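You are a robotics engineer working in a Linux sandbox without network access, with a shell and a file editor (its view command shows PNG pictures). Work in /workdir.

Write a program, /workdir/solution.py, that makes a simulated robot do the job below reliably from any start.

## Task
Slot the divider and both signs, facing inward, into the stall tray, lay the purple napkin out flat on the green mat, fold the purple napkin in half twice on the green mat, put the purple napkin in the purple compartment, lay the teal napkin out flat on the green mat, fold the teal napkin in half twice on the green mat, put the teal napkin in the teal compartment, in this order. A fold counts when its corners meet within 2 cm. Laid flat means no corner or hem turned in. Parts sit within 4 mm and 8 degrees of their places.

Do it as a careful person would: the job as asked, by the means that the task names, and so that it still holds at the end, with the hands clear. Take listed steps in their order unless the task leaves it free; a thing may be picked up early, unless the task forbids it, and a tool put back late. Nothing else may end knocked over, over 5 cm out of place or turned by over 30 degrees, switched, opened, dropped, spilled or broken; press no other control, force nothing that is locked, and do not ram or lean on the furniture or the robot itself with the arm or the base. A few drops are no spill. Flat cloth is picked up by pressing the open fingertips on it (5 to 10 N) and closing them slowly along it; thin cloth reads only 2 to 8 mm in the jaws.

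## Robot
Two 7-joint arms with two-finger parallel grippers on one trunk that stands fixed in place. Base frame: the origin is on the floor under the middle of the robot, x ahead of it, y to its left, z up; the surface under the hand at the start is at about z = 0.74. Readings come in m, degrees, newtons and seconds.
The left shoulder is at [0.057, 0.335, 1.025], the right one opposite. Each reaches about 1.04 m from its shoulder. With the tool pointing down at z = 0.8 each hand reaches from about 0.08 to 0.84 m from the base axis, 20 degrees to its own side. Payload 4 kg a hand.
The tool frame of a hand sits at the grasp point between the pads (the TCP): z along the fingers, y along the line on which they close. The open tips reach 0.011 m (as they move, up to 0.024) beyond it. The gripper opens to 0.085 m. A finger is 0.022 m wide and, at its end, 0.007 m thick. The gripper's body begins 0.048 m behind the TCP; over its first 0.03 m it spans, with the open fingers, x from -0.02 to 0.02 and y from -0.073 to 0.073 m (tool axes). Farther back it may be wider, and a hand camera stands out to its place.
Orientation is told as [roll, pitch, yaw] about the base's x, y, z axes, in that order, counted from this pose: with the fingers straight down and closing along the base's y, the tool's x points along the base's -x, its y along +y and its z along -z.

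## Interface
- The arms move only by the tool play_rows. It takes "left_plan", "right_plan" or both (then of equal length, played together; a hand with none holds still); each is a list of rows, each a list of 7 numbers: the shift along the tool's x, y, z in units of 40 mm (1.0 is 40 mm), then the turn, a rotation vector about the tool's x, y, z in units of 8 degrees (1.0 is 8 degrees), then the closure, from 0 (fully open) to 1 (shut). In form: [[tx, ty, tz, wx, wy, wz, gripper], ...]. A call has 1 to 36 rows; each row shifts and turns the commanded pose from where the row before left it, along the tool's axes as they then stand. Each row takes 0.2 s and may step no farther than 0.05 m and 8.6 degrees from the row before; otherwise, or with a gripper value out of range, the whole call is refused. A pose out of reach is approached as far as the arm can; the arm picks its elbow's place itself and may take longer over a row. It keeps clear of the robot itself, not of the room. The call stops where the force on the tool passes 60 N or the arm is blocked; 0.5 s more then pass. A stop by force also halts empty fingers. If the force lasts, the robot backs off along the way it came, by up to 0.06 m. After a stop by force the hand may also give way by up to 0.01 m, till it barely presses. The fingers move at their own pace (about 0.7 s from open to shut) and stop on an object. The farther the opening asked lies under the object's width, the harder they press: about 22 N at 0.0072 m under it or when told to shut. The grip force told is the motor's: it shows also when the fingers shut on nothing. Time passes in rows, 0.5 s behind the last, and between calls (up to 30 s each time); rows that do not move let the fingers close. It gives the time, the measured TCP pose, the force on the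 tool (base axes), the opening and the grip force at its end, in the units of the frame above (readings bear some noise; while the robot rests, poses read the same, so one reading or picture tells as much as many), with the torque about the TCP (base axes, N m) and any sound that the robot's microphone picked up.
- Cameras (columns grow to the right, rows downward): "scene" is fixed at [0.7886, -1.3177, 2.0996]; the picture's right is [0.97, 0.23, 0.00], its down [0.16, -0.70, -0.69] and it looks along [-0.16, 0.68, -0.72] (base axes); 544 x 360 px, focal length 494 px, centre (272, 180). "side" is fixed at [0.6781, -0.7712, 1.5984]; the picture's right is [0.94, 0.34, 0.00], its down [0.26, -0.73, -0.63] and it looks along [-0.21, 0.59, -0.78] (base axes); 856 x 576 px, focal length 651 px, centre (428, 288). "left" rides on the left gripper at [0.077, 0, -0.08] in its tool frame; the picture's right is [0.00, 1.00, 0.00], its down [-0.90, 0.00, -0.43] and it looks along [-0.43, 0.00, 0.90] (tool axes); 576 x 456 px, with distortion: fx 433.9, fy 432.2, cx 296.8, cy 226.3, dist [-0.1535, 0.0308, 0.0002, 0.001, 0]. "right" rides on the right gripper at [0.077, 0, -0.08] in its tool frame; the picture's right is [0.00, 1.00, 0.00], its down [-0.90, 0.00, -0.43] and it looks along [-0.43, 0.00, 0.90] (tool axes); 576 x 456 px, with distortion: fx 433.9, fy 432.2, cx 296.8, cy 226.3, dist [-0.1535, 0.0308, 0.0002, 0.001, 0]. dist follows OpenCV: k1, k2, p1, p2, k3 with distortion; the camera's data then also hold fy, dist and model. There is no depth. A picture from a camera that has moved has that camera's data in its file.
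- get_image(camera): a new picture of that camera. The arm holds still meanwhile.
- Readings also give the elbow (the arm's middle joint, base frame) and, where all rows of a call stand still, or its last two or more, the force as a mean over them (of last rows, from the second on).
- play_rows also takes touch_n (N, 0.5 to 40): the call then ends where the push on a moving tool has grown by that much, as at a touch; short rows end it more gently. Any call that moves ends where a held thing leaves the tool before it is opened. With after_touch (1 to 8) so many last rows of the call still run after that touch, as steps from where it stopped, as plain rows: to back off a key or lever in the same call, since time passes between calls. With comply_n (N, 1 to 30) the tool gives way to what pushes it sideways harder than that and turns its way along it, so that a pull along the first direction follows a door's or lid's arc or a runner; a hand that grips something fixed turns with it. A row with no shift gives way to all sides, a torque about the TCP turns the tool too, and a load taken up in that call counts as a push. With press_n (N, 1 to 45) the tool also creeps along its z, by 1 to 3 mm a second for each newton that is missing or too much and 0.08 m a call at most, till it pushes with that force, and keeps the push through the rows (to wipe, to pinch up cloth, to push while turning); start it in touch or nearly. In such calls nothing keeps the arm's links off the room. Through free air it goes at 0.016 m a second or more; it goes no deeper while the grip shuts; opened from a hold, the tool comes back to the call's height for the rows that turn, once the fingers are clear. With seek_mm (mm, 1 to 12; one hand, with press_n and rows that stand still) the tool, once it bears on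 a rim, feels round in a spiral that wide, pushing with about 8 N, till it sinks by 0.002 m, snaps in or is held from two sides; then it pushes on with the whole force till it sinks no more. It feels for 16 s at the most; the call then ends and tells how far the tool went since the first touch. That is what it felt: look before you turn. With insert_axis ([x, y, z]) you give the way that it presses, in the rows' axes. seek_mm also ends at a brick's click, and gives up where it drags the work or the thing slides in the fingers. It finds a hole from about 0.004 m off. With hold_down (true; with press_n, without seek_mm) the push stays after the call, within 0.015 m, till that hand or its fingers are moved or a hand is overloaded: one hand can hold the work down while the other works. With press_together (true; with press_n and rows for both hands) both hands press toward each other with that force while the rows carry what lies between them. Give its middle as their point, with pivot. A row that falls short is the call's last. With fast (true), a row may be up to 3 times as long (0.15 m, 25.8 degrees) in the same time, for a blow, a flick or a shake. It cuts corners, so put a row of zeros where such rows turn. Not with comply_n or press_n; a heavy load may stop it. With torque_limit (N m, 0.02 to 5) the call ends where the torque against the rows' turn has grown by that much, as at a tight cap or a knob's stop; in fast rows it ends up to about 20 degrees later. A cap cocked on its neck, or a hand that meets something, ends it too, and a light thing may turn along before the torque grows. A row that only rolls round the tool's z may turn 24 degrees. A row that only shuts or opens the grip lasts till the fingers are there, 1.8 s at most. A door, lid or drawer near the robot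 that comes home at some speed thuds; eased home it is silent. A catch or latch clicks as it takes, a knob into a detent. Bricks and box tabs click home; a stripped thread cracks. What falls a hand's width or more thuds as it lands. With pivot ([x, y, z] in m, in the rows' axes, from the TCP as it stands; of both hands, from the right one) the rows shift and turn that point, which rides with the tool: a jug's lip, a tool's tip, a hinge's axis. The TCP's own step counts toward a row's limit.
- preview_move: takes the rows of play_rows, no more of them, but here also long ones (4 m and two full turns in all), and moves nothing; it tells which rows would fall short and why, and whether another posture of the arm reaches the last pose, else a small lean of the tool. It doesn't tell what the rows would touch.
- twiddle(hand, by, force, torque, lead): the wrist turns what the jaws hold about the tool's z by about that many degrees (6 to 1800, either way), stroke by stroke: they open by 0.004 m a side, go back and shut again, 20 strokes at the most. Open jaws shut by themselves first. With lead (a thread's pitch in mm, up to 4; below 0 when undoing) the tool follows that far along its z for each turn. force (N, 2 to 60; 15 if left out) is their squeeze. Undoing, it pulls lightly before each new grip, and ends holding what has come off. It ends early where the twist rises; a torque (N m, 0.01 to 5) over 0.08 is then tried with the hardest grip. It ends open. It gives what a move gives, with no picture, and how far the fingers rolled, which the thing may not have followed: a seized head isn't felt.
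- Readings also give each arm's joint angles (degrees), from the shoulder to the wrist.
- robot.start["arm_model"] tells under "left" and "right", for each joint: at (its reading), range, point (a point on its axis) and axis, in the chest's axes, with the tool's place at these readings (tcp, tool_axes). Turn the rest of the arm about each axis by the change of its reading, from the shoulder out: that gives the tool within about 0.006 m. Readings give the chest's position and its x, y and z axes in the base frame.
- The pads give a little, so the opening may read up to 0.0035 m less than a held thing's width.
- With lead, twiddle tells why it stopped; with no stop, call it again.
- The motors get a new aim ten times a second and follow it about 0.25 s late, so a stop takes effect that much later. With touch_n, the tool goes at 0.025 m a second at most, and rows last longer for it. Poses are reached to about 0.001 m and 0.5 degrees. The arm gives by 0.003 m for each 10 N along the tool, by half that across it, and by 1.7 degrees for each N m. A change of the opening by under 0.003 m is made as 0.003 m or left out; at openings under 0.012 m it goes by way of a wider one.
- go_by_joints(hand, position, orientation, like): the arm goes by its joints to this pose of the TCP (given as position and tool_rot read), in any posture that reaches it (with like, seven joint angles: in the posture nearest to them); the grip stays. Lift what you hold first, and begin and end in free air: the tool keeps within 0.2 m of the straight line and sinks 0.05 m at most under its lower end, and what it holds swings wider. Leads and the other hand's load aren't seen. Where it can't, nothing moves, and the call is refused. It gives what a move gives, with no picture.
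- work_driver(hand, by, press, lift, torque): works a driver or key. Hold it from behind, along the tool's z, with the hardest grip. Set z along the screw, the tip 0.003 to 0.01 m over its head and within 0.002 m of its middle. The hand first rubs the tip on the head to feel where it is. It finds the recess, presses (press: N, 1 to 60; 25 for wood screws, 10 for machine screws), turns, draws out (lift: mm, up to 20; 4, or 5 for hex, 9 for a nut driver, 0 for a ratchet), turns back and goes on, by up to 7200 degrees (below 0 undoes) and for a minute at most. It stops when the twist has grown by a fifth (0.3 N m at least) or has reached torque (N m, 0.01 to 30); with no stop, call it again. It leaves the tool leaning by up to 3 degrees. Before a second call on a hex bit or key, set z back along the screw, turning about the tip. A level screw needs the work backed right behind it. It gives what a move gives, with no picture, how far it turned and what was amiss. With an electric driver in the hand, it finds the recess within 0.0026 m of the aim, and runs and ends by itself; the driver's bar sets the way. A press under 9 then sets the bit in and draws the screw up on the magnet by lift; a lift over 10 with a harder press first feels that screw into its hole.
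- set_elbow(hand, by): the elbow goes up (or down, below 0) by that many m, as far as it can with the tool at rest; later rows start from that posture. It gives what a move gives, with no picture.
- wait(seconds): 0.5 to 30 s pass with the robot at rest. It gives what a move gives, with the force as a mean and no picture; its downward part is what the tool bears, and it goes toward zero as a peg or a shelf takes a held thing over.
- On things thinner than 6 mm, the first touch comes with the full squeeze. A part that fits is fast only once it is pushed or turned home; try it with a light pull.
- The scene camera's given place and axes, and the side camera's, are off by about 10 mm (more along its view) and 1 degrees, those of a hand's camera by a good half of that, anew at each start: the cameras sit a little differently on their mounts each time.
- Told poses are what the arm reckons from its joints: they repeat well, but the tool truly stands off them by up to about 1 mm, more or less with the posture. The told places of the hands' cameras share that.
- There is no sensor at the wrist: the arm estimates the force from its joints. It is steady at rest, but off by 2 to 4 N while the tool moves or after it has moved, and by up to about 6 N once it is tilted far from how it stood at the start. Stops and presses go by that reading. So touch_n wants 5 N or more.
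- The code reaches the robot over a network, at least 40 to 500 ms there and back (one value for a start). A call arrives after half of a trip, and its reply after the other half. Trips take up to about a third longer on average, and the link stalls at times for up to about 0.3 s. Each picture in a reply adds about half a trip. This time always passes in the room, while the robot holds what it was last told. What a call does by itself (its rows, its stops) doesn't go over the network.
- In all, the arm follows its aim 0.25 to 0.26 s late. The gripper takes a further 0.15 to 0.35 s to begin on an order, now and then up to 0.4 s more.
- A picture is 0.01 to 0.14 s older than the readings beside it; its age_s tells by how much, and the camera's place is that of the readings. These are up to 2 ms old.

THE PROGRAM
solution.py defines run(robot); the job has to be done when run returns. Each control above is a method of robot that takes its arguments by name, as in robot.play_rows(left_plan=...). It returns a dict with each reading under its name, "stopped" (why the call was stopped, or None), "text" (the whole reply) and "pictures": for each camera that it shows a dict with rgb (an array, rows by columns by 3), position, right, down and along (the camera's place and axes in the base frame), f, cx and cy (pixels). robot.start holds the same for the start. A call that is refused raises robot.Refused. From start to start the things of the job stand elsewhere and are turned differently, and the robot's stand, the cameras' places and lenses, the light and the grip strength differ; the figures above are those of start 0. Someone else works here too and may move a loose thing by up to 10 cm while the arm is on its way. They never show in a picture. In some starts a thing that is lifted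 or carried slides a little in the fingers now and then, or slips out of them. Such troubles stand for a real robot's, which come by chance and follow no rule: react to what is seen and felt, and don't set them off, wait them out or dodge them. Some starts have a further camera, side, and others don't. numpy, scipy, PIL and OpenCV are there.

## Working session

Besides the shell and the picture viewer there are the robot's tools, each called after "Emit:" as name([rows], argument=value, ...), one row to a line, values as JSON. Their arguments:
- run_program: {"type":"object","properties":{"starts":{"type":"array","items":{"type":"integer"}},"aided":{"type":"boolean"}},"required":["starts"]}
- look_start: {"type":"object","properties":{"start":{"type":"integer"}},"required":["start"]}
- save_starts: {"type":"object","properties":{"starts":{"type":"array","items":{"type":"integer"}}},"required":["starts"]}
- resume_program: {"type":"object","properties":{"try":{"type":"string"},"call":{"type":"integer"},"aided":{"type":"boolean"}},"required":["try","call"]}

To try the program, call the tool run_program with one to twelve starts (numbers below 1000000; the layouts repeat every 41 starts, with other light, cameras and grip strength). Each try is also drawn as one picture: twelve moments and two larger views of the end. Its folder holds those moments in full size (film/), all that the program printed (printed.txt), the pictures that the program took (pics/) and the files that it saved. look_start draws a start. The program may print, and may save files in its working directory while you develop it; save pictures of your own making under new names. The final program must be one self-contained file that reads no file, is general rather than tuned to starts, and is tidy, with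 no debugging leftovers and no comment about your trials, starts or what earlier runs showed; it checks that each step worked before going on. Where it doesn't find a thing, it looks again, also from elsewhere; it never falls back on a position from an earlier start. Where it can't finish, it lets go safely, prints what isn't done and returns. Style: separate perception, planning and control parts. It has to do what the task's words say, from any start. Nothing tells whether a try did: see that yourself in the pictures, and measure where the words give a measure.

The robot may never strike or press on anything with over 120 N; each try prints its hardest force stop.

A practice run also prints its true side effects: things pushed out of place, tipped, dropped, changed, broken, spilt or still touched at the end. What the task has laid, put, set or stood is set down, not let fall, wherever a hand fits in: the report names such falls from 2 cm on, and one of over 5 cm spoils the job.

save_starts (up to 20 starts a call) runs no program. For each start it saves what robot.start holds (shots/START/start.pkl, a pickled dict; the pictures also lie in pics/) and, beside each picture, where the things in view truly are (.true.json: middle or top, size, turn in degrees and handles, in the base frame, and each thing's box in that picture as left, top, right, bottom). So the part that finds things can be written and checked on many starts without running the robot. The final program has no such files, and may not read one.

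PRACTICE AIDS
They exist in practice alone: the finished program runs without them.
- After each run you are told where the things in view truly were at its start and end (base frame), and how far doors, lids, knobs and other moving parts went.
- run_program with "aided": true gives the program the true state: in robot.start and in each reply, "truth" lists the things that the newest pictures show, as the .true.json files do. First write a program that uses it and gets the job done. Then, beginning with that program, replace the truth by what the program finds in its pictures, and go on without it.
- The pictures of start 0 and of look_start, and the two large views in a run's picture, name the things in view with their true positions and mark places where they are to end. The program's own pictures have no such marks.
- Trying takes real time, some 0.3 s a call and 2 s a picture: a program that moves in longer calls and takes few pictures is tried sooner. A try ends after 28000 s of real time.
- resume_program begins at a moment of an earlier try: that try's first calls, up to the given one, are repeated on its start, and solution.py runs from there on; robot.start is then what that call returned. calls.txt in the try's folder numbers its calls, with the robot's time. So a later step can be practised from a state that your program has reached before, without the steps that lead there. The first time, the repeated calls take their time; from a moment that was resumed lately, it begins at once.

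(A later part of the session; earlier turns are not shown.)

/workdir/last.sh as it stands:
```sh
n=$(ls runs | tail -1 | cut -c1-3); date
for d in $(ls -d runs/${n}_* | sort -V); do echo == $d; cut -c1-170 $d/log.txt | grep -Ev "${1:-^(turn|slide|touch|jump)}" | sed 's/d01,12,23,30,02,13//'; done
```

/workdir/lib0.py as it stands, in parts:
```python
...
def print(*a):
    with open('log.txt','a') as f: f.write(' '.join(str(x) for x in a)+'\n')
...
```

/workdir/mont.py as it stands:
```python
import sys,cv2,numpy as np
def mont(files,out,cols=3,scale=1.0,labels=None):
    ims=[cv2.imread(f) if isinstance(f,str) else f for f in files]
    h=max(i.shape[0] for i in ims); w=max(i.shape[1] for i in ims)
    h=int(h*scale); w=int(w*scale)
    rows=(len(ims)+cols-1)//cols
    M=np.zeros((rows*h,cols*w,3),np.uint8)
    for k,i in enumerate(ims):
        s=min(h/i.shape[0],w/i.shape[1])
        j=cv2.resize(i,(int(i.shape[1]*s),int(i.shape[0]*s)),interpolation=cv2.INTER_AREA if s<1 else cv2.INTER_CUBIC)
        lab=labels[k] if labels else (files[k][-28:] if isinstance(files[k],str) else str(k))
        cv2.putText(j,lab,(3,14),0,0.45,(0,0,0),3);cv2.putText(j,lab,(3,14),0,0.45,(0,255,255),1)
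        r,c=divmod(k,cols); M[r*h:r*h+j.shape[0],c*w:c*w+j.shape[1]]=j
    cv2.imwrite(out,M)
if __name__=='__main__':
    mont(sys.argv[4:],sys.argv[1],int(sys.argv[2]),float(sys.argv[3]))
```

```bash
cd /workdir && ./last.sh '^(turn|slide|touch|jump|NAP (d0|d3|d5|d6|e5|e6|d4))' | cut -c1-150
```

```text
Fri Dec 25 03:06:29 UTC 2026
== runs/012_start0
[41] l [0.5621, -0.0362, 0.7607] [0.0, 0.2, -179.8] F [0.9, 1.1, 0.8] w 0.0609 err 0.0089 stopped in row 8 (left hand): the held thing left the tool; 
[41] r [0.3237, -0.0343, 0.7601] [-0.1, 0.0, 180.0] F [0.2, -0.5, 3.3] w 0.0609 err 0.0081 stopped in row 8 (left hand): the held thing left the tool;
close 41.2 [(0.0609, 0.7607, 0.8), (0.0609, 0.7601, 3.3)]
NAP d1 (303,92,0) (300,-160,0) (580,-166,0) (582,90,0) top 20 open 0.94 [252, 280, 256, 279, 378, 376]
NAP d2 (324,100,0) (315,-170,0) (593,-140,0) (601,56,0) top 32 open 0.87  [270, 279, 196, 280, 360, 364]
L 0.135 [0.0, 0.0]
NAP d7 (324,104,0) (310,-166,0) (589,-148,0) (601,60,0) top 29 open 0.89  [270, 279, 208, 280, 365, 368]
close 82.2 [(0.0017, 0.7655, 4.9), (0.002, 0.7656, 5.7)]
NAP e1 (379,110,0) (329,-146,4) (584,-110,0) (558,62,1) top 39 open 0.65  [260, 257, 173, 185, 300, 309]
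NAP e2 (334,110,57) (333,-120,0) (371,-35,1) (345,59,29) top 154 open 0.2  [236, 93, 101, 59, 159, 181]
L 0.135 [0.0017, 0.002]
NAP e3 (402,107,16) (329,-114,0) (376,-42,3) (385,57,0) top 113 open 0.21 [233, 86, 99, 55, 151, 179]
NAP e4 (418,109,0) (348,-104,0) (386,-47,5) (391,58,0) top 43 open 0.32  [224, 68, 105, 57, 159, 167]
[96] l [0.4835, 0.0791, 0.7722] [-19.6, 0.0, -90.2] F [0.3, 3.1, 0.0] w 0.0296 err 0.0425 
[96] r [0.4895, -0.0306, 0.7768] [20.4, -0.1, 89.9] F [0.5, -0.3, -0.2] w 0.0299 err 0.0339 
     TXT left hand out of reach, approached as far as the arm can: row 1 (row 1: the arm would meet the other arm; short by 0.009 m and 0.0 degrees)
NAP e7 (415,109,0) (343,-119,0) (385,-46,5) (391,58,0) top 45 open 0.34  [239, 84, 104, 56, 157, 183]
== runs/012_start2
close 48.9 [(0.0016, 0.7652, 5.3), (0.0016, 0.7645, 5.7)]
NAP d1 (249,62,0) (246,-128,0) (525,-141,0) (528,64,0) top 38 open 0.72 [190, 279, 205, 279, 342, 341]
NAP d2 (247,-120,36) (244,-140,45) (523,-130,27) (525,-120,30) top 171 open 0.08  [22, 279, 10, 278, 276, 282]
L 0.108 [0.0016, 0.0016]
NAP d7 (243,-62,0) (239,-50,1) (517,-88,1) (523,-80,0) top 15 open 0.48  [12, 280, 10, 280, 275, 285]
close 98.3 [(0.002, 0.7661, 7.0), (0.002, 0.765, 5.1)]
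NAP e1 (288,-62,0) (284,-47,1) (471,-89,1) (477,-82,0) top 32 open 0.33  [15, 191, 9, 190, 184, 196]
NAP e2 (255,-64,45) (247,-44,40) (279,-82,39) (275,-74,30) top 161 open 0.1  [22, 49, 12, 26, 30, 42]
L 0.105 [0.002, 0.002]
NAP e3 (319,-62,7) (315,-40,2) (350,-82,1) (311,-69,0) top 123 open 0.1 [22, 54, 41, 12, 37, 29]
NAP e4 (323,-67,1) (312,-43,2) (353,-85,1) (314,-66,0) top 37 open 0.18  [26, 58, 43, 9, 34, 23]
== runs/012_start3
close 46.5 [(0.0015, 0.7652, 6.6), (0.0015, 0.7652, 5.8)]
NAP d1 (291,104,0) (291,-175,0) (486,-175,0) (487,104,0) top 23 open 0.72 [278, 195, 279, 196, 340, 340]
NAP d2 (262,103,33) (283,-174,34) (290,-175,36) (284,104,34) top 156 open 0.1  [277, 7, 279, 22, 279, 278]
L 0.102 [0.0015, 0.0015]
NAP d7 (325,101,1) (338,-178,0) (336,-175,0) (336,104,0) top 12 open 0.44  [279, 3, 278, 11, 276, 282]
close 95.3 [(0.002, 0.7651, 6.9), (0.002, 0.7661, 5.5)]
NAP e1 (325,56,0) (336,-134,1) (332,-130,0) (334,58,0) top 35 open 0.3  [190, 5, 188, 9, 186, 192]
[100] l [0.4476, 0.0739, 0.8945] [-0.2, -5.6, -179.7] F [-0.6, -0.7, 0.1] w 0.002 err 0.0047 
[100] r [0.3431, 0.0742, 0.8942] [0.1, -5.1, -0.4] F [-0.1, -0.2, 1.2] w 0.002 err 0.0049 
NAP e2 (322,95,43) (339,45,38) (336,62,36) (337,80,34) top 164 open 0.08  [53, 17, 18, 23, 36, 35]
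L 0.101 [0.002, 0.002]
NAP e3 (323,27,8) (337,-13,0) (334,2,0) (337,22,0) top 126 open 0.07 [43, 15, 20, 16, 28, 34]
NAP e4 (325,22,0) (335,-13,0) (334,-2,0) (337,18,0) top 40 open 0.16  [36, 11, 20, 12, 25, 31]
== runs/012_start4
close 53.6 [(0.0015, 0.7654, 4.6), (0.0015, 0.7657, 5.5)]
NAP d1 (297,206,0) (296,-72,0) (489,-74,0) (491,205,0) top 25 open 0.73 [278, 193, 279, 194, 339, 338]
NAP d2 (283,205,36) (275,-73,37) (298,-70,29) (289,207,34) top 157 open 0.08  [278, 24, 277, 6, 275, 280]
L 0.106 [0.0015, 0.0015]
NAP d7 (322,207,1) (321,-72,1) (313,-70,0) (323,209,0) top 15 open 0.44  [279, 8, 279, 2, 277, 281]
[92] l [0.4383, 0.0691, 0.8338] [-0.2, 0.1, -180.0] F [0.9, -0.7, 0.7] w 0.0601 err 0.0076 
     TXT left hand out of reach, approached as far as the arm can: row 2 (row 2: the arm would meet the other arm; short by 0.007 m and 0.0 degrees)
close 102.8 [(0.0019, 0.7654, 4.0), (0.0019, 0.766, 5.8)]
NAP e1 (323,176,1) (322,-43,1) (312,-40,0) (323,178,0) top 28 open 0.35  [219, 10, 218, 2, 216, 221]
[110] l [0.4337, 0.1378, 0.8652] [-0.1, -0.1, -179.7] F [8.1, -3.4, -3.7] w 0.0019 err 0.0521 
[110] r [0.3296, 0.1378, 0.8654] [-0.4, -0.8, 0.3] F [-5.5, 0.7, 2.9] w 0.0019 err 0.0531 
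     TXT right hand out of reach, approached as far as the arm can: row 14 (row 14: the arm would meet the other arm; short by 0.005 m and 0.0 degrees
NAP e2 (319,163,2) (326,93,0) (314,94,0) (325,168,0) top 128 open 0.13  [70, 12, 74, 8, 69, 75]
L 0.135 [0.0019, 0.0019]
[111] l [0.4341, 0.1388, 0.8713] [0.0, -0.1, -179.8] F [8.6, -1.4, -5.1] w 0.0019 err 0.0752 
[111] r [0.3304, 0.1372, 0.8664] [-0.2, -1.0, 0.1] F [-6.6, -1.8, 5.2] w 0.0019 err 0.0737 
     TXT right hand out of reach, approached as far as the arm can: row 1 (row 1: the arm would meet the other arm; short by 0.008 m and 0.0 degrees)
NAP e3 (324,162,1) (331,94,2) (319,96,0) (328,165,0) top 131 open 0.12 [68, 12, 69, 5, 66, 71]
[115] l [0.4331, 0.0711, 0.7751] [-19.7, -0.2, -179.8] F [4.5, -1.8, -1.2] w 0.0019 err 0.0047 
[115] r [0.3278, 0.0684, 0.7679] [19.5, 0.3, 0.1] F [-4.1, 2.4, 1.3] w 0.0019 err 0.0041 
NAP e4 (328,169,1) (327,102,1) (317,100,0) (332,168,0) top 34 open 0.16  [67, 10, 69, 4, 69, 66]
[122] l [0.4324, 0.0246, 0.7876] [-15.1, -0.1, -179.8] F [5.4, -2.2, -4.9] w 0.0139 err 0.0966 
[122] r [0.327, 0.0195, 0.7741] [18.2, 0.2, -0.2] F [-7.2, -0.4, 6.0] w 0.0139 err 0.1102 
     TXT right hand out of reach, approached as far as the arm can: row 1 (row 1: the arm would meet the other arm; short by 0.012 m and 3.0 degrees)
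[124] r [0.3316, -0.2025, 0.8514] [18.7, 1.6, -0.5] F [-0.6, -1.0, 3.4] w 0.0139 err 0.0057 
== runs/012_start5
     TXT left hand out of reach, approached as far as the arm can: row 15 (row 15: joint 1, 7 at its end (1 is at the shoulder); short by 0.004 m and 
[24] l [0.4293, 0.0907, 0.7517] [-0.1, -0.2, -90.3] F [-0.5, 1.7, 5.0] w 0.0856 err 0.2246 
     TXT left hand out of reach, approached as far as the arm can: row 1 (row 1: joint 1, 7 at its end (1 is at the shoulder); short by 0.038 m and 0.
close 51.2 [(0.0016, 0.7653, 6.3), (0.0016, 0.7654, 6.2)]
NAP d1 (290,313,0) (290,122,0) (568,118,0) (570,313,0) top 23 open 0.71 [191, 278, 195, 279, 339, 338]
[56] l [0.5468, 0.1265, 0.895] [-0.2, -0.1, -179.8] F [0.8, 0.8, -0.7] w 0.0016 err 0.0041 
NAP d2 (288,137,31) (294,124,35) (566,121,33) (566,132,27) top 153 open 0.11  [14, 272, 12, 278, 278, 272]
L 0.108 [0.0016, 0.0016]
[62] l [0.5472, 0.2494, 0.7946] [21.7, 0.1, 179.9] F [0.9, -0.1, 0.3] w 0.0016 err 0.0303 
[62] r [0.3114, 0.2482, 0.7994] [20.7, -0.1, -179.9] F [-0.7, 1.4, -1.2] w 0.0016 err 0.0358 
     TXT right hand out of reach, approached as far as the arm can: row 10 (row 10: joint 4 at its end (1 is at the shoulder); short by 0.005 m and 1.
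[65] l [0.5477, 0.2558, 0.8014] [21.7, 0.2, 179.9] F [1.9, -0.8, 0.3] w 0.0296 err 0.0334 
[65] r [0.3113, 0.2481, 0.8005] [20.7, -0.1, -179.9] F [-1.2, 1.2, -1.0] w 0.0296 err 0.0412 
     TXT right hand out of reach, approached as far as the arm can: row 1 (row 1: joint 4 at its end (1 is at the shoulder); short by 0.008 m and 0.0 
     TXT the left upper arm leant on something, up to 5 N
     TXT the left upper arm leant on something, up to 5 N
NAP d7 (287,180,0) (287,184,1) (567,173,0) (566,171,0) top 16 open 0.42  [4, 280, 2, 279, 280, 279]
[77] l [0.5365, 0.4594, 0.9588] [-0.2, -0.2, -171.9] F [1.3, 0.1, 0.2] w 0.0296 err 0.1135 stopped in row 3 (left hand): the arm was blocked (upper ar
     TXT the left upper arm leant on something, up to 46 N
     TXT the left upper arm leant on something, up to 33 N
     TXT hardest press of base, trunk or arm so far: 32 N
     TXT hardest press of base, trunk or arm so far: 32 N
     TXT hardest press of base, trunk or arm so far: 32 N
     TXT hardest press of base, trunk or arm so far: 32 N
     TXT hardest press of base, trunk or arm so far: 32 N
close 93.4 [(0.0024, 0.7658, 5.1), (0.002, 0.7662, 6.8)]
NAP e1 (326,172,0) (330,179,11) (525,169,1) (530,170,0) top 31 open 0.33  [13, 195, 5, 204, 199, 200]
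     TXT hardest press of base, trunk or arm so far: 32 N
NAP e2 (309,177,27) (300,189,36) (329,178,33) (330,174,25) top 159 open 0.09  [17, 31, 9, 21, 20, 35]
L 0.11 [0.0024, 0.002]
     TXT hardest press of base, trunk or arm so far: 32 N
NAP e3 (351,178,1) (350,188,9) (389,177,0) (363,175,0) top 126 open 0.1 [12, 41, 26, 12, 38, 20]
     TXT hardest press of base, trunk or arm so far: 32 N
NAP e4 (348,179,8) (349,187,8) (395,181,0) (368,178,0) top 34 open 0.17  [8, 47, 27, 21, 47, 22]
     TXT hardest press of base, trunk or arm so far: 32 N
     TXT hardest press of base, trunk or arm so far: 32 N
     TXT hardest press of base, trunk or arm so far: 32 N
[113] l [0.4851, 0.462, 0.96] [0.9, -4.7, -92.7] F [-0.5, 0.0, 0.1] w 0.0304 err 0.0436 stopped in row 6 (left hand): the arm was blocked; the command
[113] r [0.4774, 0.0015, 0.9532] [0.1, -5.1, 89.8] F [0.9, -0.4, 1.0] w 0.03 err 0.0304 stopped in row 6 (left hand): the arm was blocked; the command
     TXT the left upper arm leant on something, up to 98 N
     TXT hardest press of base, trunk or arm so far: 95 N
== runs/012_start6
close 51.2 [(0.0021, 0.7656, 6.4), (0.0016, 0.7647, 5.9)]
NAP d1 (294,105,0) (294,-174,0) (488,-174,0) (489,105,0) top 26 open 0.72 [278, 194, 279, 195, 339, 340]
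NAP d2 (281,105,35) (276,-171,35) (285,-171,28) (286,107,33) top 158 open 0.08  [276, 11, 278, 5, 276, 278]
L 0.107 [0.0021, 0.0016]
NAP d7 (327,107,1) (326,-173,1) (320,-170,0) (329,110,0) top 11 open 0.43  [280, 6, 280, 3, 277, 283]
close 101.6 [(0.0016, 0.7656, 6.2), (0.0037, 0.7651, 5.5)]
NAP e1 (326,63,1) (328,-131,1) (321,-128,0) (329,66,0) top 35 open 0.31  [194, 7, 194, 4, 191, 197]
[107] l [0.4428, 0.0803, 0.8953] [0.1, -0.3, -179.8] F [0.2, 2.2, -0.6] w 0.0016 err 0.0042 
NAP e2 (331,91,34) (332,52,37) (320,58,37) (331,87,32) top 164 open 0.09  [39, 13, 31, 4, 34, 35]
L 0.103 [0.0016, 0.0021]
NAP e3 (331,38,1) (331,-4,0) (320,10,0) (331,38,0) top 126 open 0.09 [42, 17, 30, 1, 30, 41]
NAP e4 (327,41,17) (330,-4,3) (321,13,0) (330,42,13) top 38 open 0.19  [47, 19, 33, 5, 33, 47]
NAP e7 (326,44,8) (330,-5,0) (322,10,0) (330,43,6) top 38 open 0.19  [49, 17, 34, 4, 35, 48]
== runs/012_start7
close 64.1 [(0.0017, 0.765, 7.0), (0.0019, 0.7653, 6.1)]
NAP d1 (251,63,0) (251,-130,0) (529,-133,0) (530,63,0) top 23 open 0.7 [193, 278, 196, 279, 340, 339]
[68] l [0.5067, -0.1246, 0.892] [-0.2, -0.1, -180.0] F [-2.0, 1.5, 0.4] w 0.0017 err 0.0071 
NAP d2 (249,-119,31) (254,-124,36) (525,-129,30) (528,-114,28) top 155 open 0.11  [8, 271, 15, 279, 276, 274]
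L 0.107 [0.0017, 0.0019]
NAP d7 (253,-87,0) (252,-79,1) (532,-72,1) (533,-76,0) top 16 open 0.44  [8, 280, 4, 280, 279, 281]
close 112.5 [(0.0017, 0.7655, 5.9), (0.0017, 0.7667, 4.9)]
NAP e1 (303,-119,0) (301,-110,5) (496,-84,1) (497,-90,0) top 23 open 0.36  [10, 196, 6, 196, 196, 197]
[118] l [0.2825, 0.0347, 0.8948] [0.1, -7.7, -89.7] F [1.0, 1.7, -0.4] w 0.0017 err 0.0042 
NAP e2 (273,-74,0) (275,-84,31) (303,-70,28) (290,-65,8) top 149 open 0.11  [32, 31, 24, 20, 41, 33]
L 0.135 [0.0017, 0.0017]
NAP e3 (273,-65,0) (320,-81,1) (351,-74,0) (300,-56,0) top 118 open 0.14 [49, 31, 54, 28, 78, 32]
NAP e4 (277,-58,0) (317,-89,5) (348,-78,0) (302,-50,0) top 42 open 0.21  [50, 33, 53, 26, 73, 42]
== runs/012_start8
[40] l [0.4411, 0.132, 0.7636] [0.0, -0.2, -90.4] F [2.7, -1.6, 4.8] w 0.04 err 0.0119 stopped in row 11 (right hand): the held thing left the tool; t
[40] r [0.441, -0.1017, 0.7619] [-0.1, -0.1, 90.2] F [-1.3, 1.3, -1.3] w 0.0518 err 0.01 stopped in row 11 (right hand): the held thing left the tool;
close 39.8 [(0.04, 0.7636, 4.8), (0.0518, 0.7619, -1.3)]
NAP d1 (325,159,0) (317,-120,0) (565,-120,0) (557,158,0) top 13 open 0.88 [279, 247, 278, 232, 368, 367]
NAP d2 (321,158,0) (316,-121,0) (566,-121,0) (560,157,0) top 9 open 0.91  [279, 249, 278, 239, 371, 369]
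L 0.135 [0.0, 0.0]
NAP d7 (326,156,0) (325,-123,0) (574,-122,0) (569,157,0) top 7 open 0.92  [279, 249, 279, 243, 372, 371]
close 85.4 [(0.0014, 0.7659, 4.3), (0.0014, 0.7666, 5.1)]
NAP e1 (360,153,3) (355,-115,0) (577,-83,0) (570,118,0) top 28 open 0.7  [268, 224, 201, 212, 320, 317]
[90] l [0.5624, 0.1259, 0.8943] [-0.4, -8.6, 180.0] F [0.3, -2.1, -2.7] w 0.0014 err 0.0049 
[90] r [0.4589, 0.1282, 0.8926] [-0.4, -7.6, -0.1] F [0.1, -0.2, -1.1] w 0.0014 err 0.0062 
NAP e2 (378,142,0) (371,76,0) (583,108,37) (569,141,27) top 155 open 0.16  [66, 217, 37, 192, 211, 210]
L 0.135 [0.0014, 0.0014]
NAP e3 (382,142,0) (368,90,0) (580,49,3) (569,78,0) top 125 open 0.15 [53, 215, 31, 197, 218, 201]
NAP e4 (377,135,17) (369,86,0) (583,56,0) (570,79,1) top 58 open 0.32  [52, 216, 26, 201, 221, 201]
== runs/012_start9
close 48.0 [(0.0016, 0.7649, 4.5), (0.0016, 0.7653, 6.0)]
NAP d1 (343,155,0) (345,-124,0) (538,-125,0) (539,155,0) top 21 open 0.73 [279, 193, 280, 196, 341, 339]
[52] r [0.3283, -0.1022, 0.8957] [0.2, 0.0, 89.8] F [-0.5, 0.9, -2.0] w 0.0016 err 0.0041 
NAP d2 (333,156,37) (321,-123,36) (343,-121,28) (338,156,35) top 153 open 0.09  [279, 23, 277, 5, 277, 279]
L 0.107 [0.0016, 0.0016]
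NAP d7 (374,152,1) (385,-128,1) (374,-124,0) (377,156,0) top 13 open 0.42  [280, 11, 280, 5, 276, 284]
close 99.5 [(0.0019, 0.7659, 6.1), (0.0019, 0.7667, 6.0)]
NAP e1 (369,106,1) (366,-76,1) (354,-70,4) (374,108,0) top 31 open 0.3  [182, 13, 179, 5, 176, 184]
NAP e2 (376,147,39) (379,104,37) (360,104,44) (378,141,33) top 158 open 0.1  [43, 20, 42, 8, 46, 37]
L 0.102 [0.0019, 0.0019]
NAP e3 (375,90,5) (375,32,2) (363,61,3) (377,90,2) top 119 open 0.1 [58, 31, 32, 3, 31, 58]
NAP e4 (372,85,6) (374,28,0) (361,70,0) (375,83,1) top 34 open 0.17  [57, 43, 19, 6, 19, 55]
== runs/012_start12
close 62.3 [(0.002, 0.7646, 6.4), (0.0017, 0.7651, 6.0)]
NAP d1 (249,61,0) (252,-132,0) (530,-130,0) (528,64,0) top 23 open 0.7 [193, 278, 194, 279, 339, 338]
[67] l [0.5067, -0.1259, 0.8933] [-0.4, -0.2, 179.8] F [-1.7, -1.2, 0.3] w 0.002 err 0.0059 
NAP d2 (247,-115,31) (254,-129,35) (526,-133,37) (525,-118,25) top 154 open 0.1  [16, 272, 19, 278, 279, 271]
L 0.11 [0.002, 0.0017]
NAP d7 (246,-80,0) (247,-72,1) (527,-78,1) (526,-87,0) top 18 open 0.44  [8, 280, 9, 280, 281, 279]
close 121.3 [(0.0017, 0.7647, 3.9), (0.0017, 0.7653, 2.5)]
NAP e1 (280,-87,0) (282,-73,1) (495,-79,1) (494,-93,0) top 26 open 0.36  [14, 213, 14, 214, 215, 212]
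[124] l [0.3871, 0.0334, 0.7652] [0.2, -1.2, -90.3] F [-1.9, 11.0, 4.1] w 0.0017 err 0.1732 
[124] r [0.3853, -0.0709, 0.7702] [0.4, 0.0, 89.7] F [-0.1, -9.0, -6.9] w 0.0017 err 0.1685 
     TXT left hand out of reach, approached as far as the arm can: row 1 (row 1: the arm would meet the other arm; short by 0.009 m and 0.0 degrees)
NAP e2 (277,-86,0) (279,-71,1) (493,-83,1) (495,-93,0) top 30 open 0.36  [15, 214, 10, 218, 216, 217]
L 0.135 [0.0017, 0.0017]
[127] l [0.3868, 0.0329, 0.7892] [-0.1, -1.3, -90.2] F [-1.8, 11.4, 4.2] w 0.0017 err 0.1082 
[127] r [0.3852, -0.0709, 0.7993] [0.4, 0.0, 89.7] F [0.3, -10.8, -5.8] w 0.0017 err 0.1008 
     TXT left hand out of reach, approached as far as the arm can: row 4 (row 4: the arm would meet the other arm; short by 0.007 m and 0.0 degrees)
NAP e3 (277,-85,0) (286,-76,1) (484,-88,1) (493,-91,0) top 59 open 0.34 [12, 198, 9, 216, 207, 207]
[128] l [0.3916, 0.0337, 0.7904] [-1.3, -1.0, -89.5] F [3.0, 11.1, 3.5] w 0.0017 err 0.0664 
[128] r [0.3903, -0.0704, 0.8005] [2.5, -0.1, 90.4] F [-3.9, -12.2, -2.9] w 0.0017 err 0.0697 
     TXT left hand out of reach, approached as far as the arm can: row 1 (row 1: the arm would meet the other arm; short by 0.005 m and 2.0 degrees)
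NAP e4 (280,-83,0) (291,-77,1) (485,-90,1) (492,-92,0) top 61 open 0.33  [12, 194, 7, 212, 205, 201]
[136] l [0.4408, 0.0343, 0.7897] [-1.5, -1.0, -89.2] F [6.2, 10.7, 4.1] w 0.0139 err 0.0943 
[136] r [0.4415, -0.0697, 0.8033] [5.8, -0.1, 90.4] F [-5.9, -8.8, -1.2] w 0.0136 err 0.0807 
     TXT left hand out of reach, approached as far as the arm can: row 1 (row 1: the arm would meet the other arm; short by 0.007 m and 4.0 degrees)
[138] l [0.4389, 0.247, 0.8759] [-0.9, 0.6, -90.3] F [-1.0, 0.9, 1.8] w 0.0136 err 0.0098 
[138] r [0.443, -0.284, 0.8893] [6.2, 0.4, 89.9] F [0.0, 2.0, 1.3] w 0.0136 err 0.0084 
== runs/012_start15
close 54.8 [(0.0016, 0.7658, 5.3), (0.0016, 0.7658, 4.7)]
NAP d1 (299,156,0) (296,-123,0) (491,-125,0) (493,155,0) top 27 open 0.73 [279, 195, 280, 194, 340, 340]
NAP d2 (283,156,38) (274,-122,35) (282,-124,33) (283,152,32) top 158 open 0.08  [278, 8, 276, 7, 280, 274]
L 0.103 [0.0016, 0.0016]
NAP d7 (343,158,0) (317,-119,0) (335,-121,0) (349,158,0) top 14 open 0.43  [278, 18, 279, 5, 279, 278]
[96] l [0.4437, 0.0158, 0.761] [0.0, -4.9, 179.9] F [-0.4, -0.4, 0.6] w 0.0624 err 0.0041 stopped in row 4 (left hand): the held thing left the tool; 
[96] r [0.3525, 0.0196, 0.761] [-0.2, -5.0, -0.3] F [-1.8, 2.2, 2.5] w 0.0616 err 0.0027 stopped in row 4 (left hand): the held thing left the tool; t
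close 95.6 [(0.0624, 0.761, 0.6), (0.0616, 0.761, 2.5)]
NAP e1 (342,155,1) (316,-114,0) (333,-115,0) (353,154,0) top 18 open 0.43  [270, 17, 269, 11, 270, 270]
NAP e2 (341,157,1) (313,-117,0) (330,-116,0) (352,155,0) top 14 open 0.44  [275, 17, 271, 11, 273, 274]
L 0.135 [0.0, 0.0]
NAP e3 (341,157,1) (313,-117,0) (330,-116,0) (352,155,0) top 14 open 0.44 [275, 17, 271, 11, 273, 274]
NAP e4 (341,157,1) (313,-117,0) (330,-116,0) (352,155,0) top 14 open 0.44  [275, 17, 271, 11, 273, 274]
== runs/012_start16
[29] l [0.4399, -0.1612, 0.8446] [-0.1, -0.1, -90.0] F [0.6, 0.5, -0.9] w 0.0852 err 0.0054 
close 51.8 [(0.0017, 0.7663, 5.8), (0.0017, 0.7652, 7.9)]
NAP d1 (301,63,0) (302,-131,0) (581,-132,0) (580,63,0) top 31 open 0.7 [194, 279, 195, 278, 341, 338]
[56] l [0.5588, -0.1243, 0.8938] [0.0, 0.0, 179.8] F [1.0, 1.6, 0.0] w 0.0017 err 0.0054 
NAP d2 (303,-118,26) (302,-138,38) (579,-125,32) (582,-112,32) top 158 open 0.08  [23, 277, 13, 279, 276, 281]
L 0.109 [0.0017, 0.0017]
NAP d7 (307,-98,0) (302,-87,1) (581,-84,0) (585,-71,1) top 14 open 0.46  [12, 279, 13, 279, 274, 283]
close 106.6 [(0.0043, 0.7671, 6.4), (0.0019, 0.7666, 4.9)]
NAP e1 (354,-103,0) (349,-91,12) (538,-89,0) (542,-75,0) top 31 open 0.33  [17, 189, 14, 190, 184, 194]
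NAP e2 (314,-100,40) (315,-90,37) (354,-83,43) (355,-66,35) top 161 open 0.1  [10, 40, 18, 53, 43, 46]
L 0.1 [0.0019, 0.0019]
NAP e3 (371,-102,6) (371,-92,3) (421,-85,1) (398,-69,0) top 122 open 0.12 [10, 50, 28, 43, 53, 35]
NAP e4 (372,-101,0) (368,-89,1) (423,-86,0) (401,-65,0) top 34 open 0.18  [12, 55, 30, 46, 53, 40]
```

```bash
cd /workdir && R=runs/012_start; python3 mont.py v/a.jpg 4 0.45 ${R}9/d4.png ${R}9/d5.png ${R}9/d6.png ${R}9/d7.png ${R}9/e1.png ${R}9/e2.png ${R}9/e4.png ${R}9/e6.png ${R}3/d5.png ${R}3/d6.png ${R}3/d7.png ${R}3/e6.png ${R}6/d7.png ${R}6/e2.png ${R}6/e4.png ${R}6/e7.png
```

```text
(no output)
```

View /workdir/v/a.jpg

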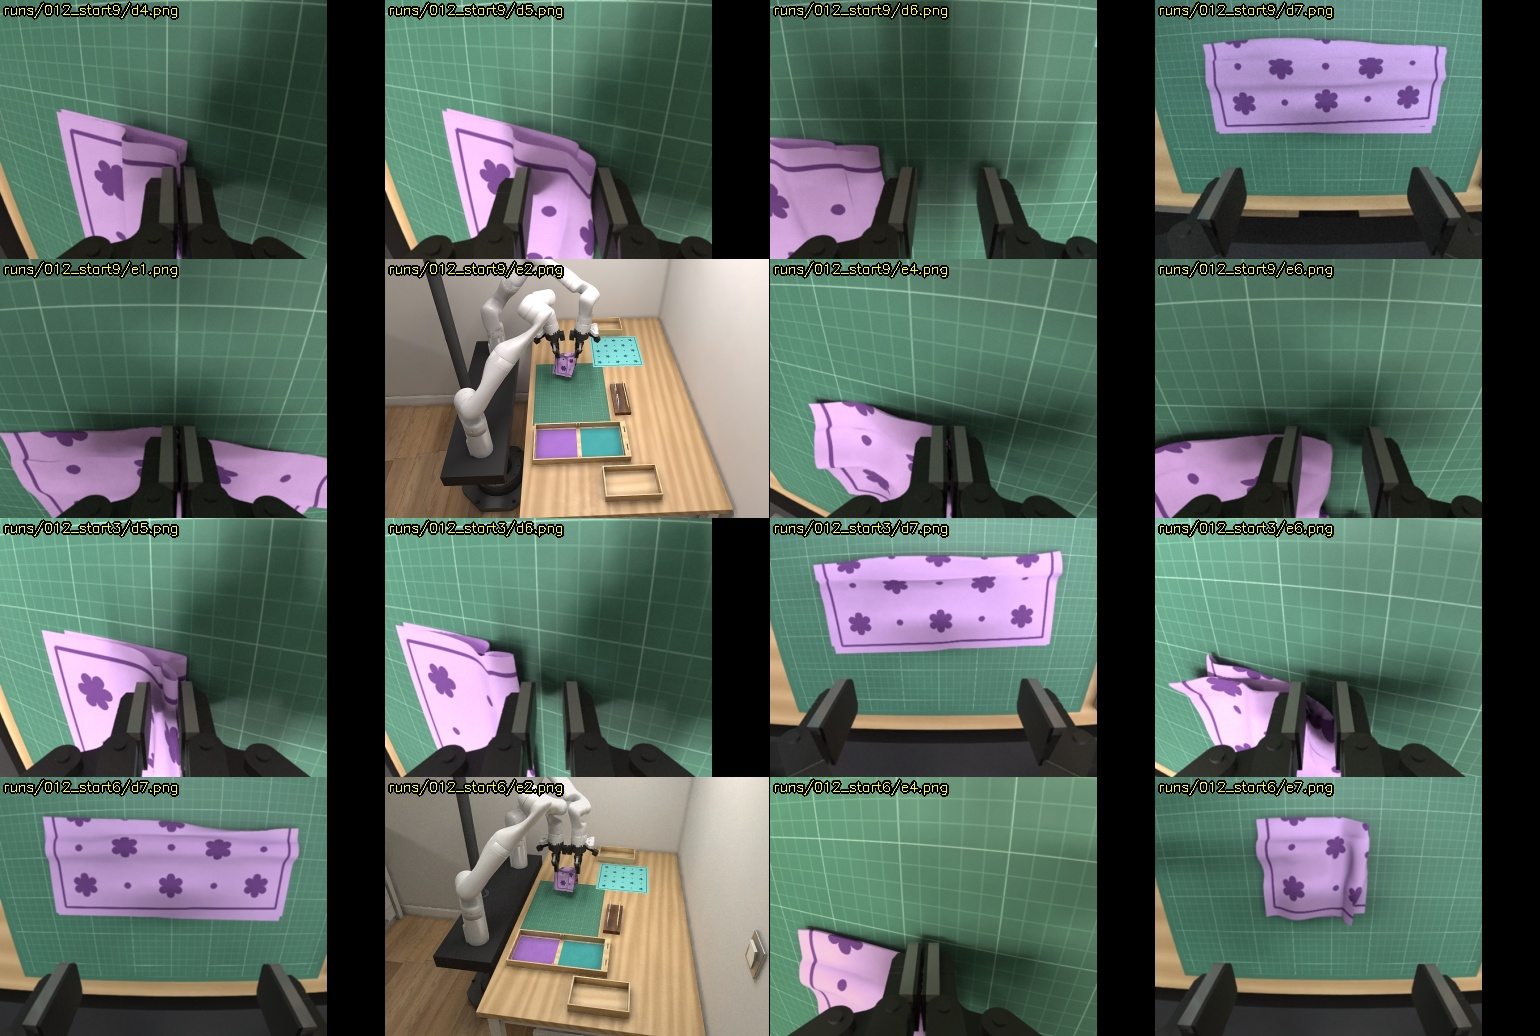

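```bash
cd /workdir && python3 - <<'E'
import cv2,numpy as np
from mont import mont
R='runs/012_start'
L=[]
for f,b in[('9/d4',(80,170,380,400)),('3/d5',(60,170,360,400)),('2/d4',(60,170,360,400)),('16/d4',(200,170,500,400)),('7/d5',(200,170,500,400)),('6/d4',(60,170,360,400))]:
    i=cv2.imread(R+f+'.png')[b[1]:b[3],b[0]:b[2]]; L.append(cv2.resize(i,None,fx=1.7,fy=1.7,interpolation=cv2.INTER_CUBIC))
mont(L,'v/a.jpg',3,1.0)
E
```

```text
(no output)
```

View /workdir/v/a.jpg

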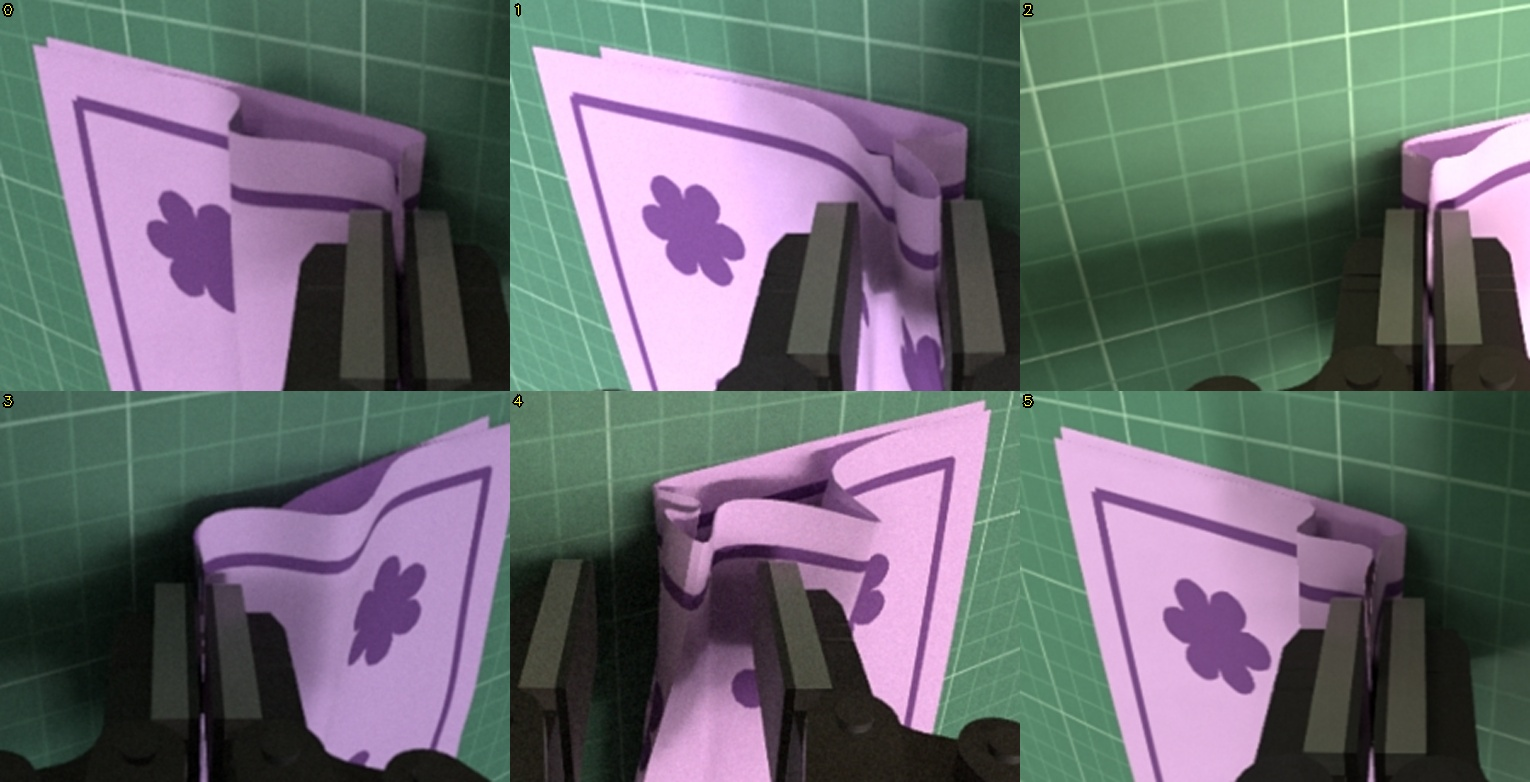

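```bash
cd /workdir && grep -E '^turn' runs/012_start5/log.txt; grep -E '^turn' runs/012_start7/log.txt; python3 - <<'E'
import pickle,numpy as np
for s in range(31):
    st=pickle.load(open(f'shots/{s}/start.pkl','rb'))
    print(s,np.round(st['left_joint angles']).astype(int),np.round(st['right_joint angles']).astype(int),np.round(st['right_position'],2))
E
grep -h jump runs/00[5-9]*/log.txt | head -12; cat runs/012_start5/calls.txt | head -8 | cut -c1-200
```

```text
turn right 360 90 [ 20.  18.  27. 106. -10.  58. -79.]
turn left 0 270 [ 155.  -19.  134.  110.   16.   58. -118.]
turn left 270 180 [127. -65.  86.  87.  65.  94. -36.]
turn right 90 180 [ 52.  22.  -1. 103.   1.  56. -53.]
turn right 180 180 [ 57.  60.   2.  30.  -1.  91. -56.]
turn right 180 90 [  57.   33.   22.   85.  -13.   65. -123.]
turn left 180 270 [124. -62.  85.  85.  62.  96. -40.]
turn right 360 90 [  4.  11.  16. 113.  -4.  56. -76.]
turn left 0 270 [  27.   11.    3.  113.   -1.   56. -114.]
turn left 270 180 [ 13.  28.  -8.  92.   4.  60. -21.]
turn right 90 180 [ 17.  -1.  -3. 133.   0.  49. -20.]
turn right 180 180 [ 40.  26.  -4.  95.   2.  59. -45.]
turn right 180 90 [ 32.  14.  20. 115.  -6.  52. -98.]
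turn left 180 270 [  31.   14.   13.  114.   -4.   52. -106.]
0 [-31  34 -52  83  27  76 157] [ -28    5   14   98   -1   77 -138] [ 0.33 -0.55  1.06]
1 [-31  32 -71  82  30  87 142] [ -8  31 -46  78  22  80 143] [ 0.51 -0.18  1.03]
2 [  29   29   47   88  -22   73 -159] [-14  17 -48  88  12  80 145] [ 0.42 -0.18  1.07]
3 [ -8  21 -28  85  10  76 159] [-20  31 -55  86  25  77 143] [ 0.5  -0.22  1.01]
4 [-43  41 -73  85  39  83 149] [  7  34 -33  70  18  81 141] [ 0.53 -0.11  1.02]
5 [139 -50  84  96  50  91 123] [  6  34 -33  73  18  78 142] [ 0.53 -0.12  1.  ]
6 [ -3  18 -21  81   7  82 162] [-16  28 -51  79  22  83 146] [ 0.5  -0.21  1.05]
7 [-20  26 -45  91  19  71 151] [  7  20 -33  76  11  86 141] [ 0.44 -0.12  1.09]
8 [-31  34 -64  81  31  84 148] [  1  20 -37  83  12  81 142] [ 0.44 -0.14  1.07]
9 [-10  11 -36  88   6  83 154] [ -2  20 -40  86  13  79 141] [ 0.44 -0.14  1.05]
10 [-29  37 -73  86  36  83 135] [-18  30 -56  79  25  84 143] [ 0.5  -0.21  1.05]
11 [  34   26   50   91  -21   72 -160] [-10  32 -47  82  24  76 142] [ 0.51 -0.18  1.  ]
12 [ -8  19 -25  88   8  75 162] [-19  19 -58  84  16  86 142] [ 0.42 -0.18  1.09]
13 [-38  29 -62  80  25  86 157] [ 23  23 -16  73   6  85 142] [ 0.45 -0.07  1.07]
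14 [  17   19   47   88  -14   79 -149] [ 20  23 -19  77   7  82 142] [ 0.45 -0.08  1.06]
15 [-30  33 -55  86  28  75 152] [  2  33 -34  77  19  76 143] [ 0.52 -0.14  1.  ]
16 [-13  20 -33  84  11  79 159] [  7  19 -30  80   9  84 144] [ 0.44 -0.13  1.08]
17 [-22  26 -47  92  20  70 151] [  6  19 -32  80  10  84 143] [ 0.44 -0.13  1.08]
18 [  -6   28   40   76  -18   82 -135] [  16   30   51   84  -24   77 -144] [ 0.52 -0.45  1.  ]
19 [-35  26 -64  87  24  82 149] [ -3  20 -42  85  14  80 141] [ 0.44 -0.14  1.06]
20 [  22   23   39   85  -15   77 -162] [ -19   24   24   80  -10   79 -137] [ 0.45 -0.6   1.04]
21 [-31  28 -62  87  25  80 147] [  9  34 -30  72  17  78 142] [ 0.53 -0.1   1.  ]
22 [-28  33 -70  81  31  87 140] [ -43    5    2   95    0   80 -135] [ 0.31 -0.58  1.08]
23 [-47  39 -93  89  40  93 135] [  2  32 -36  73  19  80 143] [ 0.53 -0.14  1.02]
24 [  17   33   37   78  -20   76 -160] [ -9  31 -46  78  22  80 143] [ 0.51 -0.18  1.02]
25 [-28  39 -58  80  33  78 149] [-18  34 -58  84  28  78 140] [ 0.5  -0.2   1.01]
26 [136 -44  79  85  44 101 129] [ -16   24   28   73  -11   86 -137] [ 0.45 -0.59  1.08]
27 [  25   19   57   84  -16   86 -148] [  -2   26   41   79  -17   81 -138] [ 0.48 -0.55  1.04]
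28 [  42   25   71   88  -24   83 -150] [ -9  33 -46  83  24  75 141] [ 0.51 -0.18  0.99]
29 [-49  39 -92  91  39  90 136] [ 16  22 -24  77   9  82 141] [ 0.45 -0.09  1.06]
30 [  58   25   79   87  -24   88 -160] [ -8  18 -44  84  13  84 143] [ 0.43 -0.16  1.08]
1 7.4 s play_rows
2 14.8 s play_rows
3 16.4 s play_rows
4 17.5 s play_rows
5 19.1 s play_rows
6 22.8 s play_rows
7 23.6 s play_rows
8 25.3 s play_rows
```

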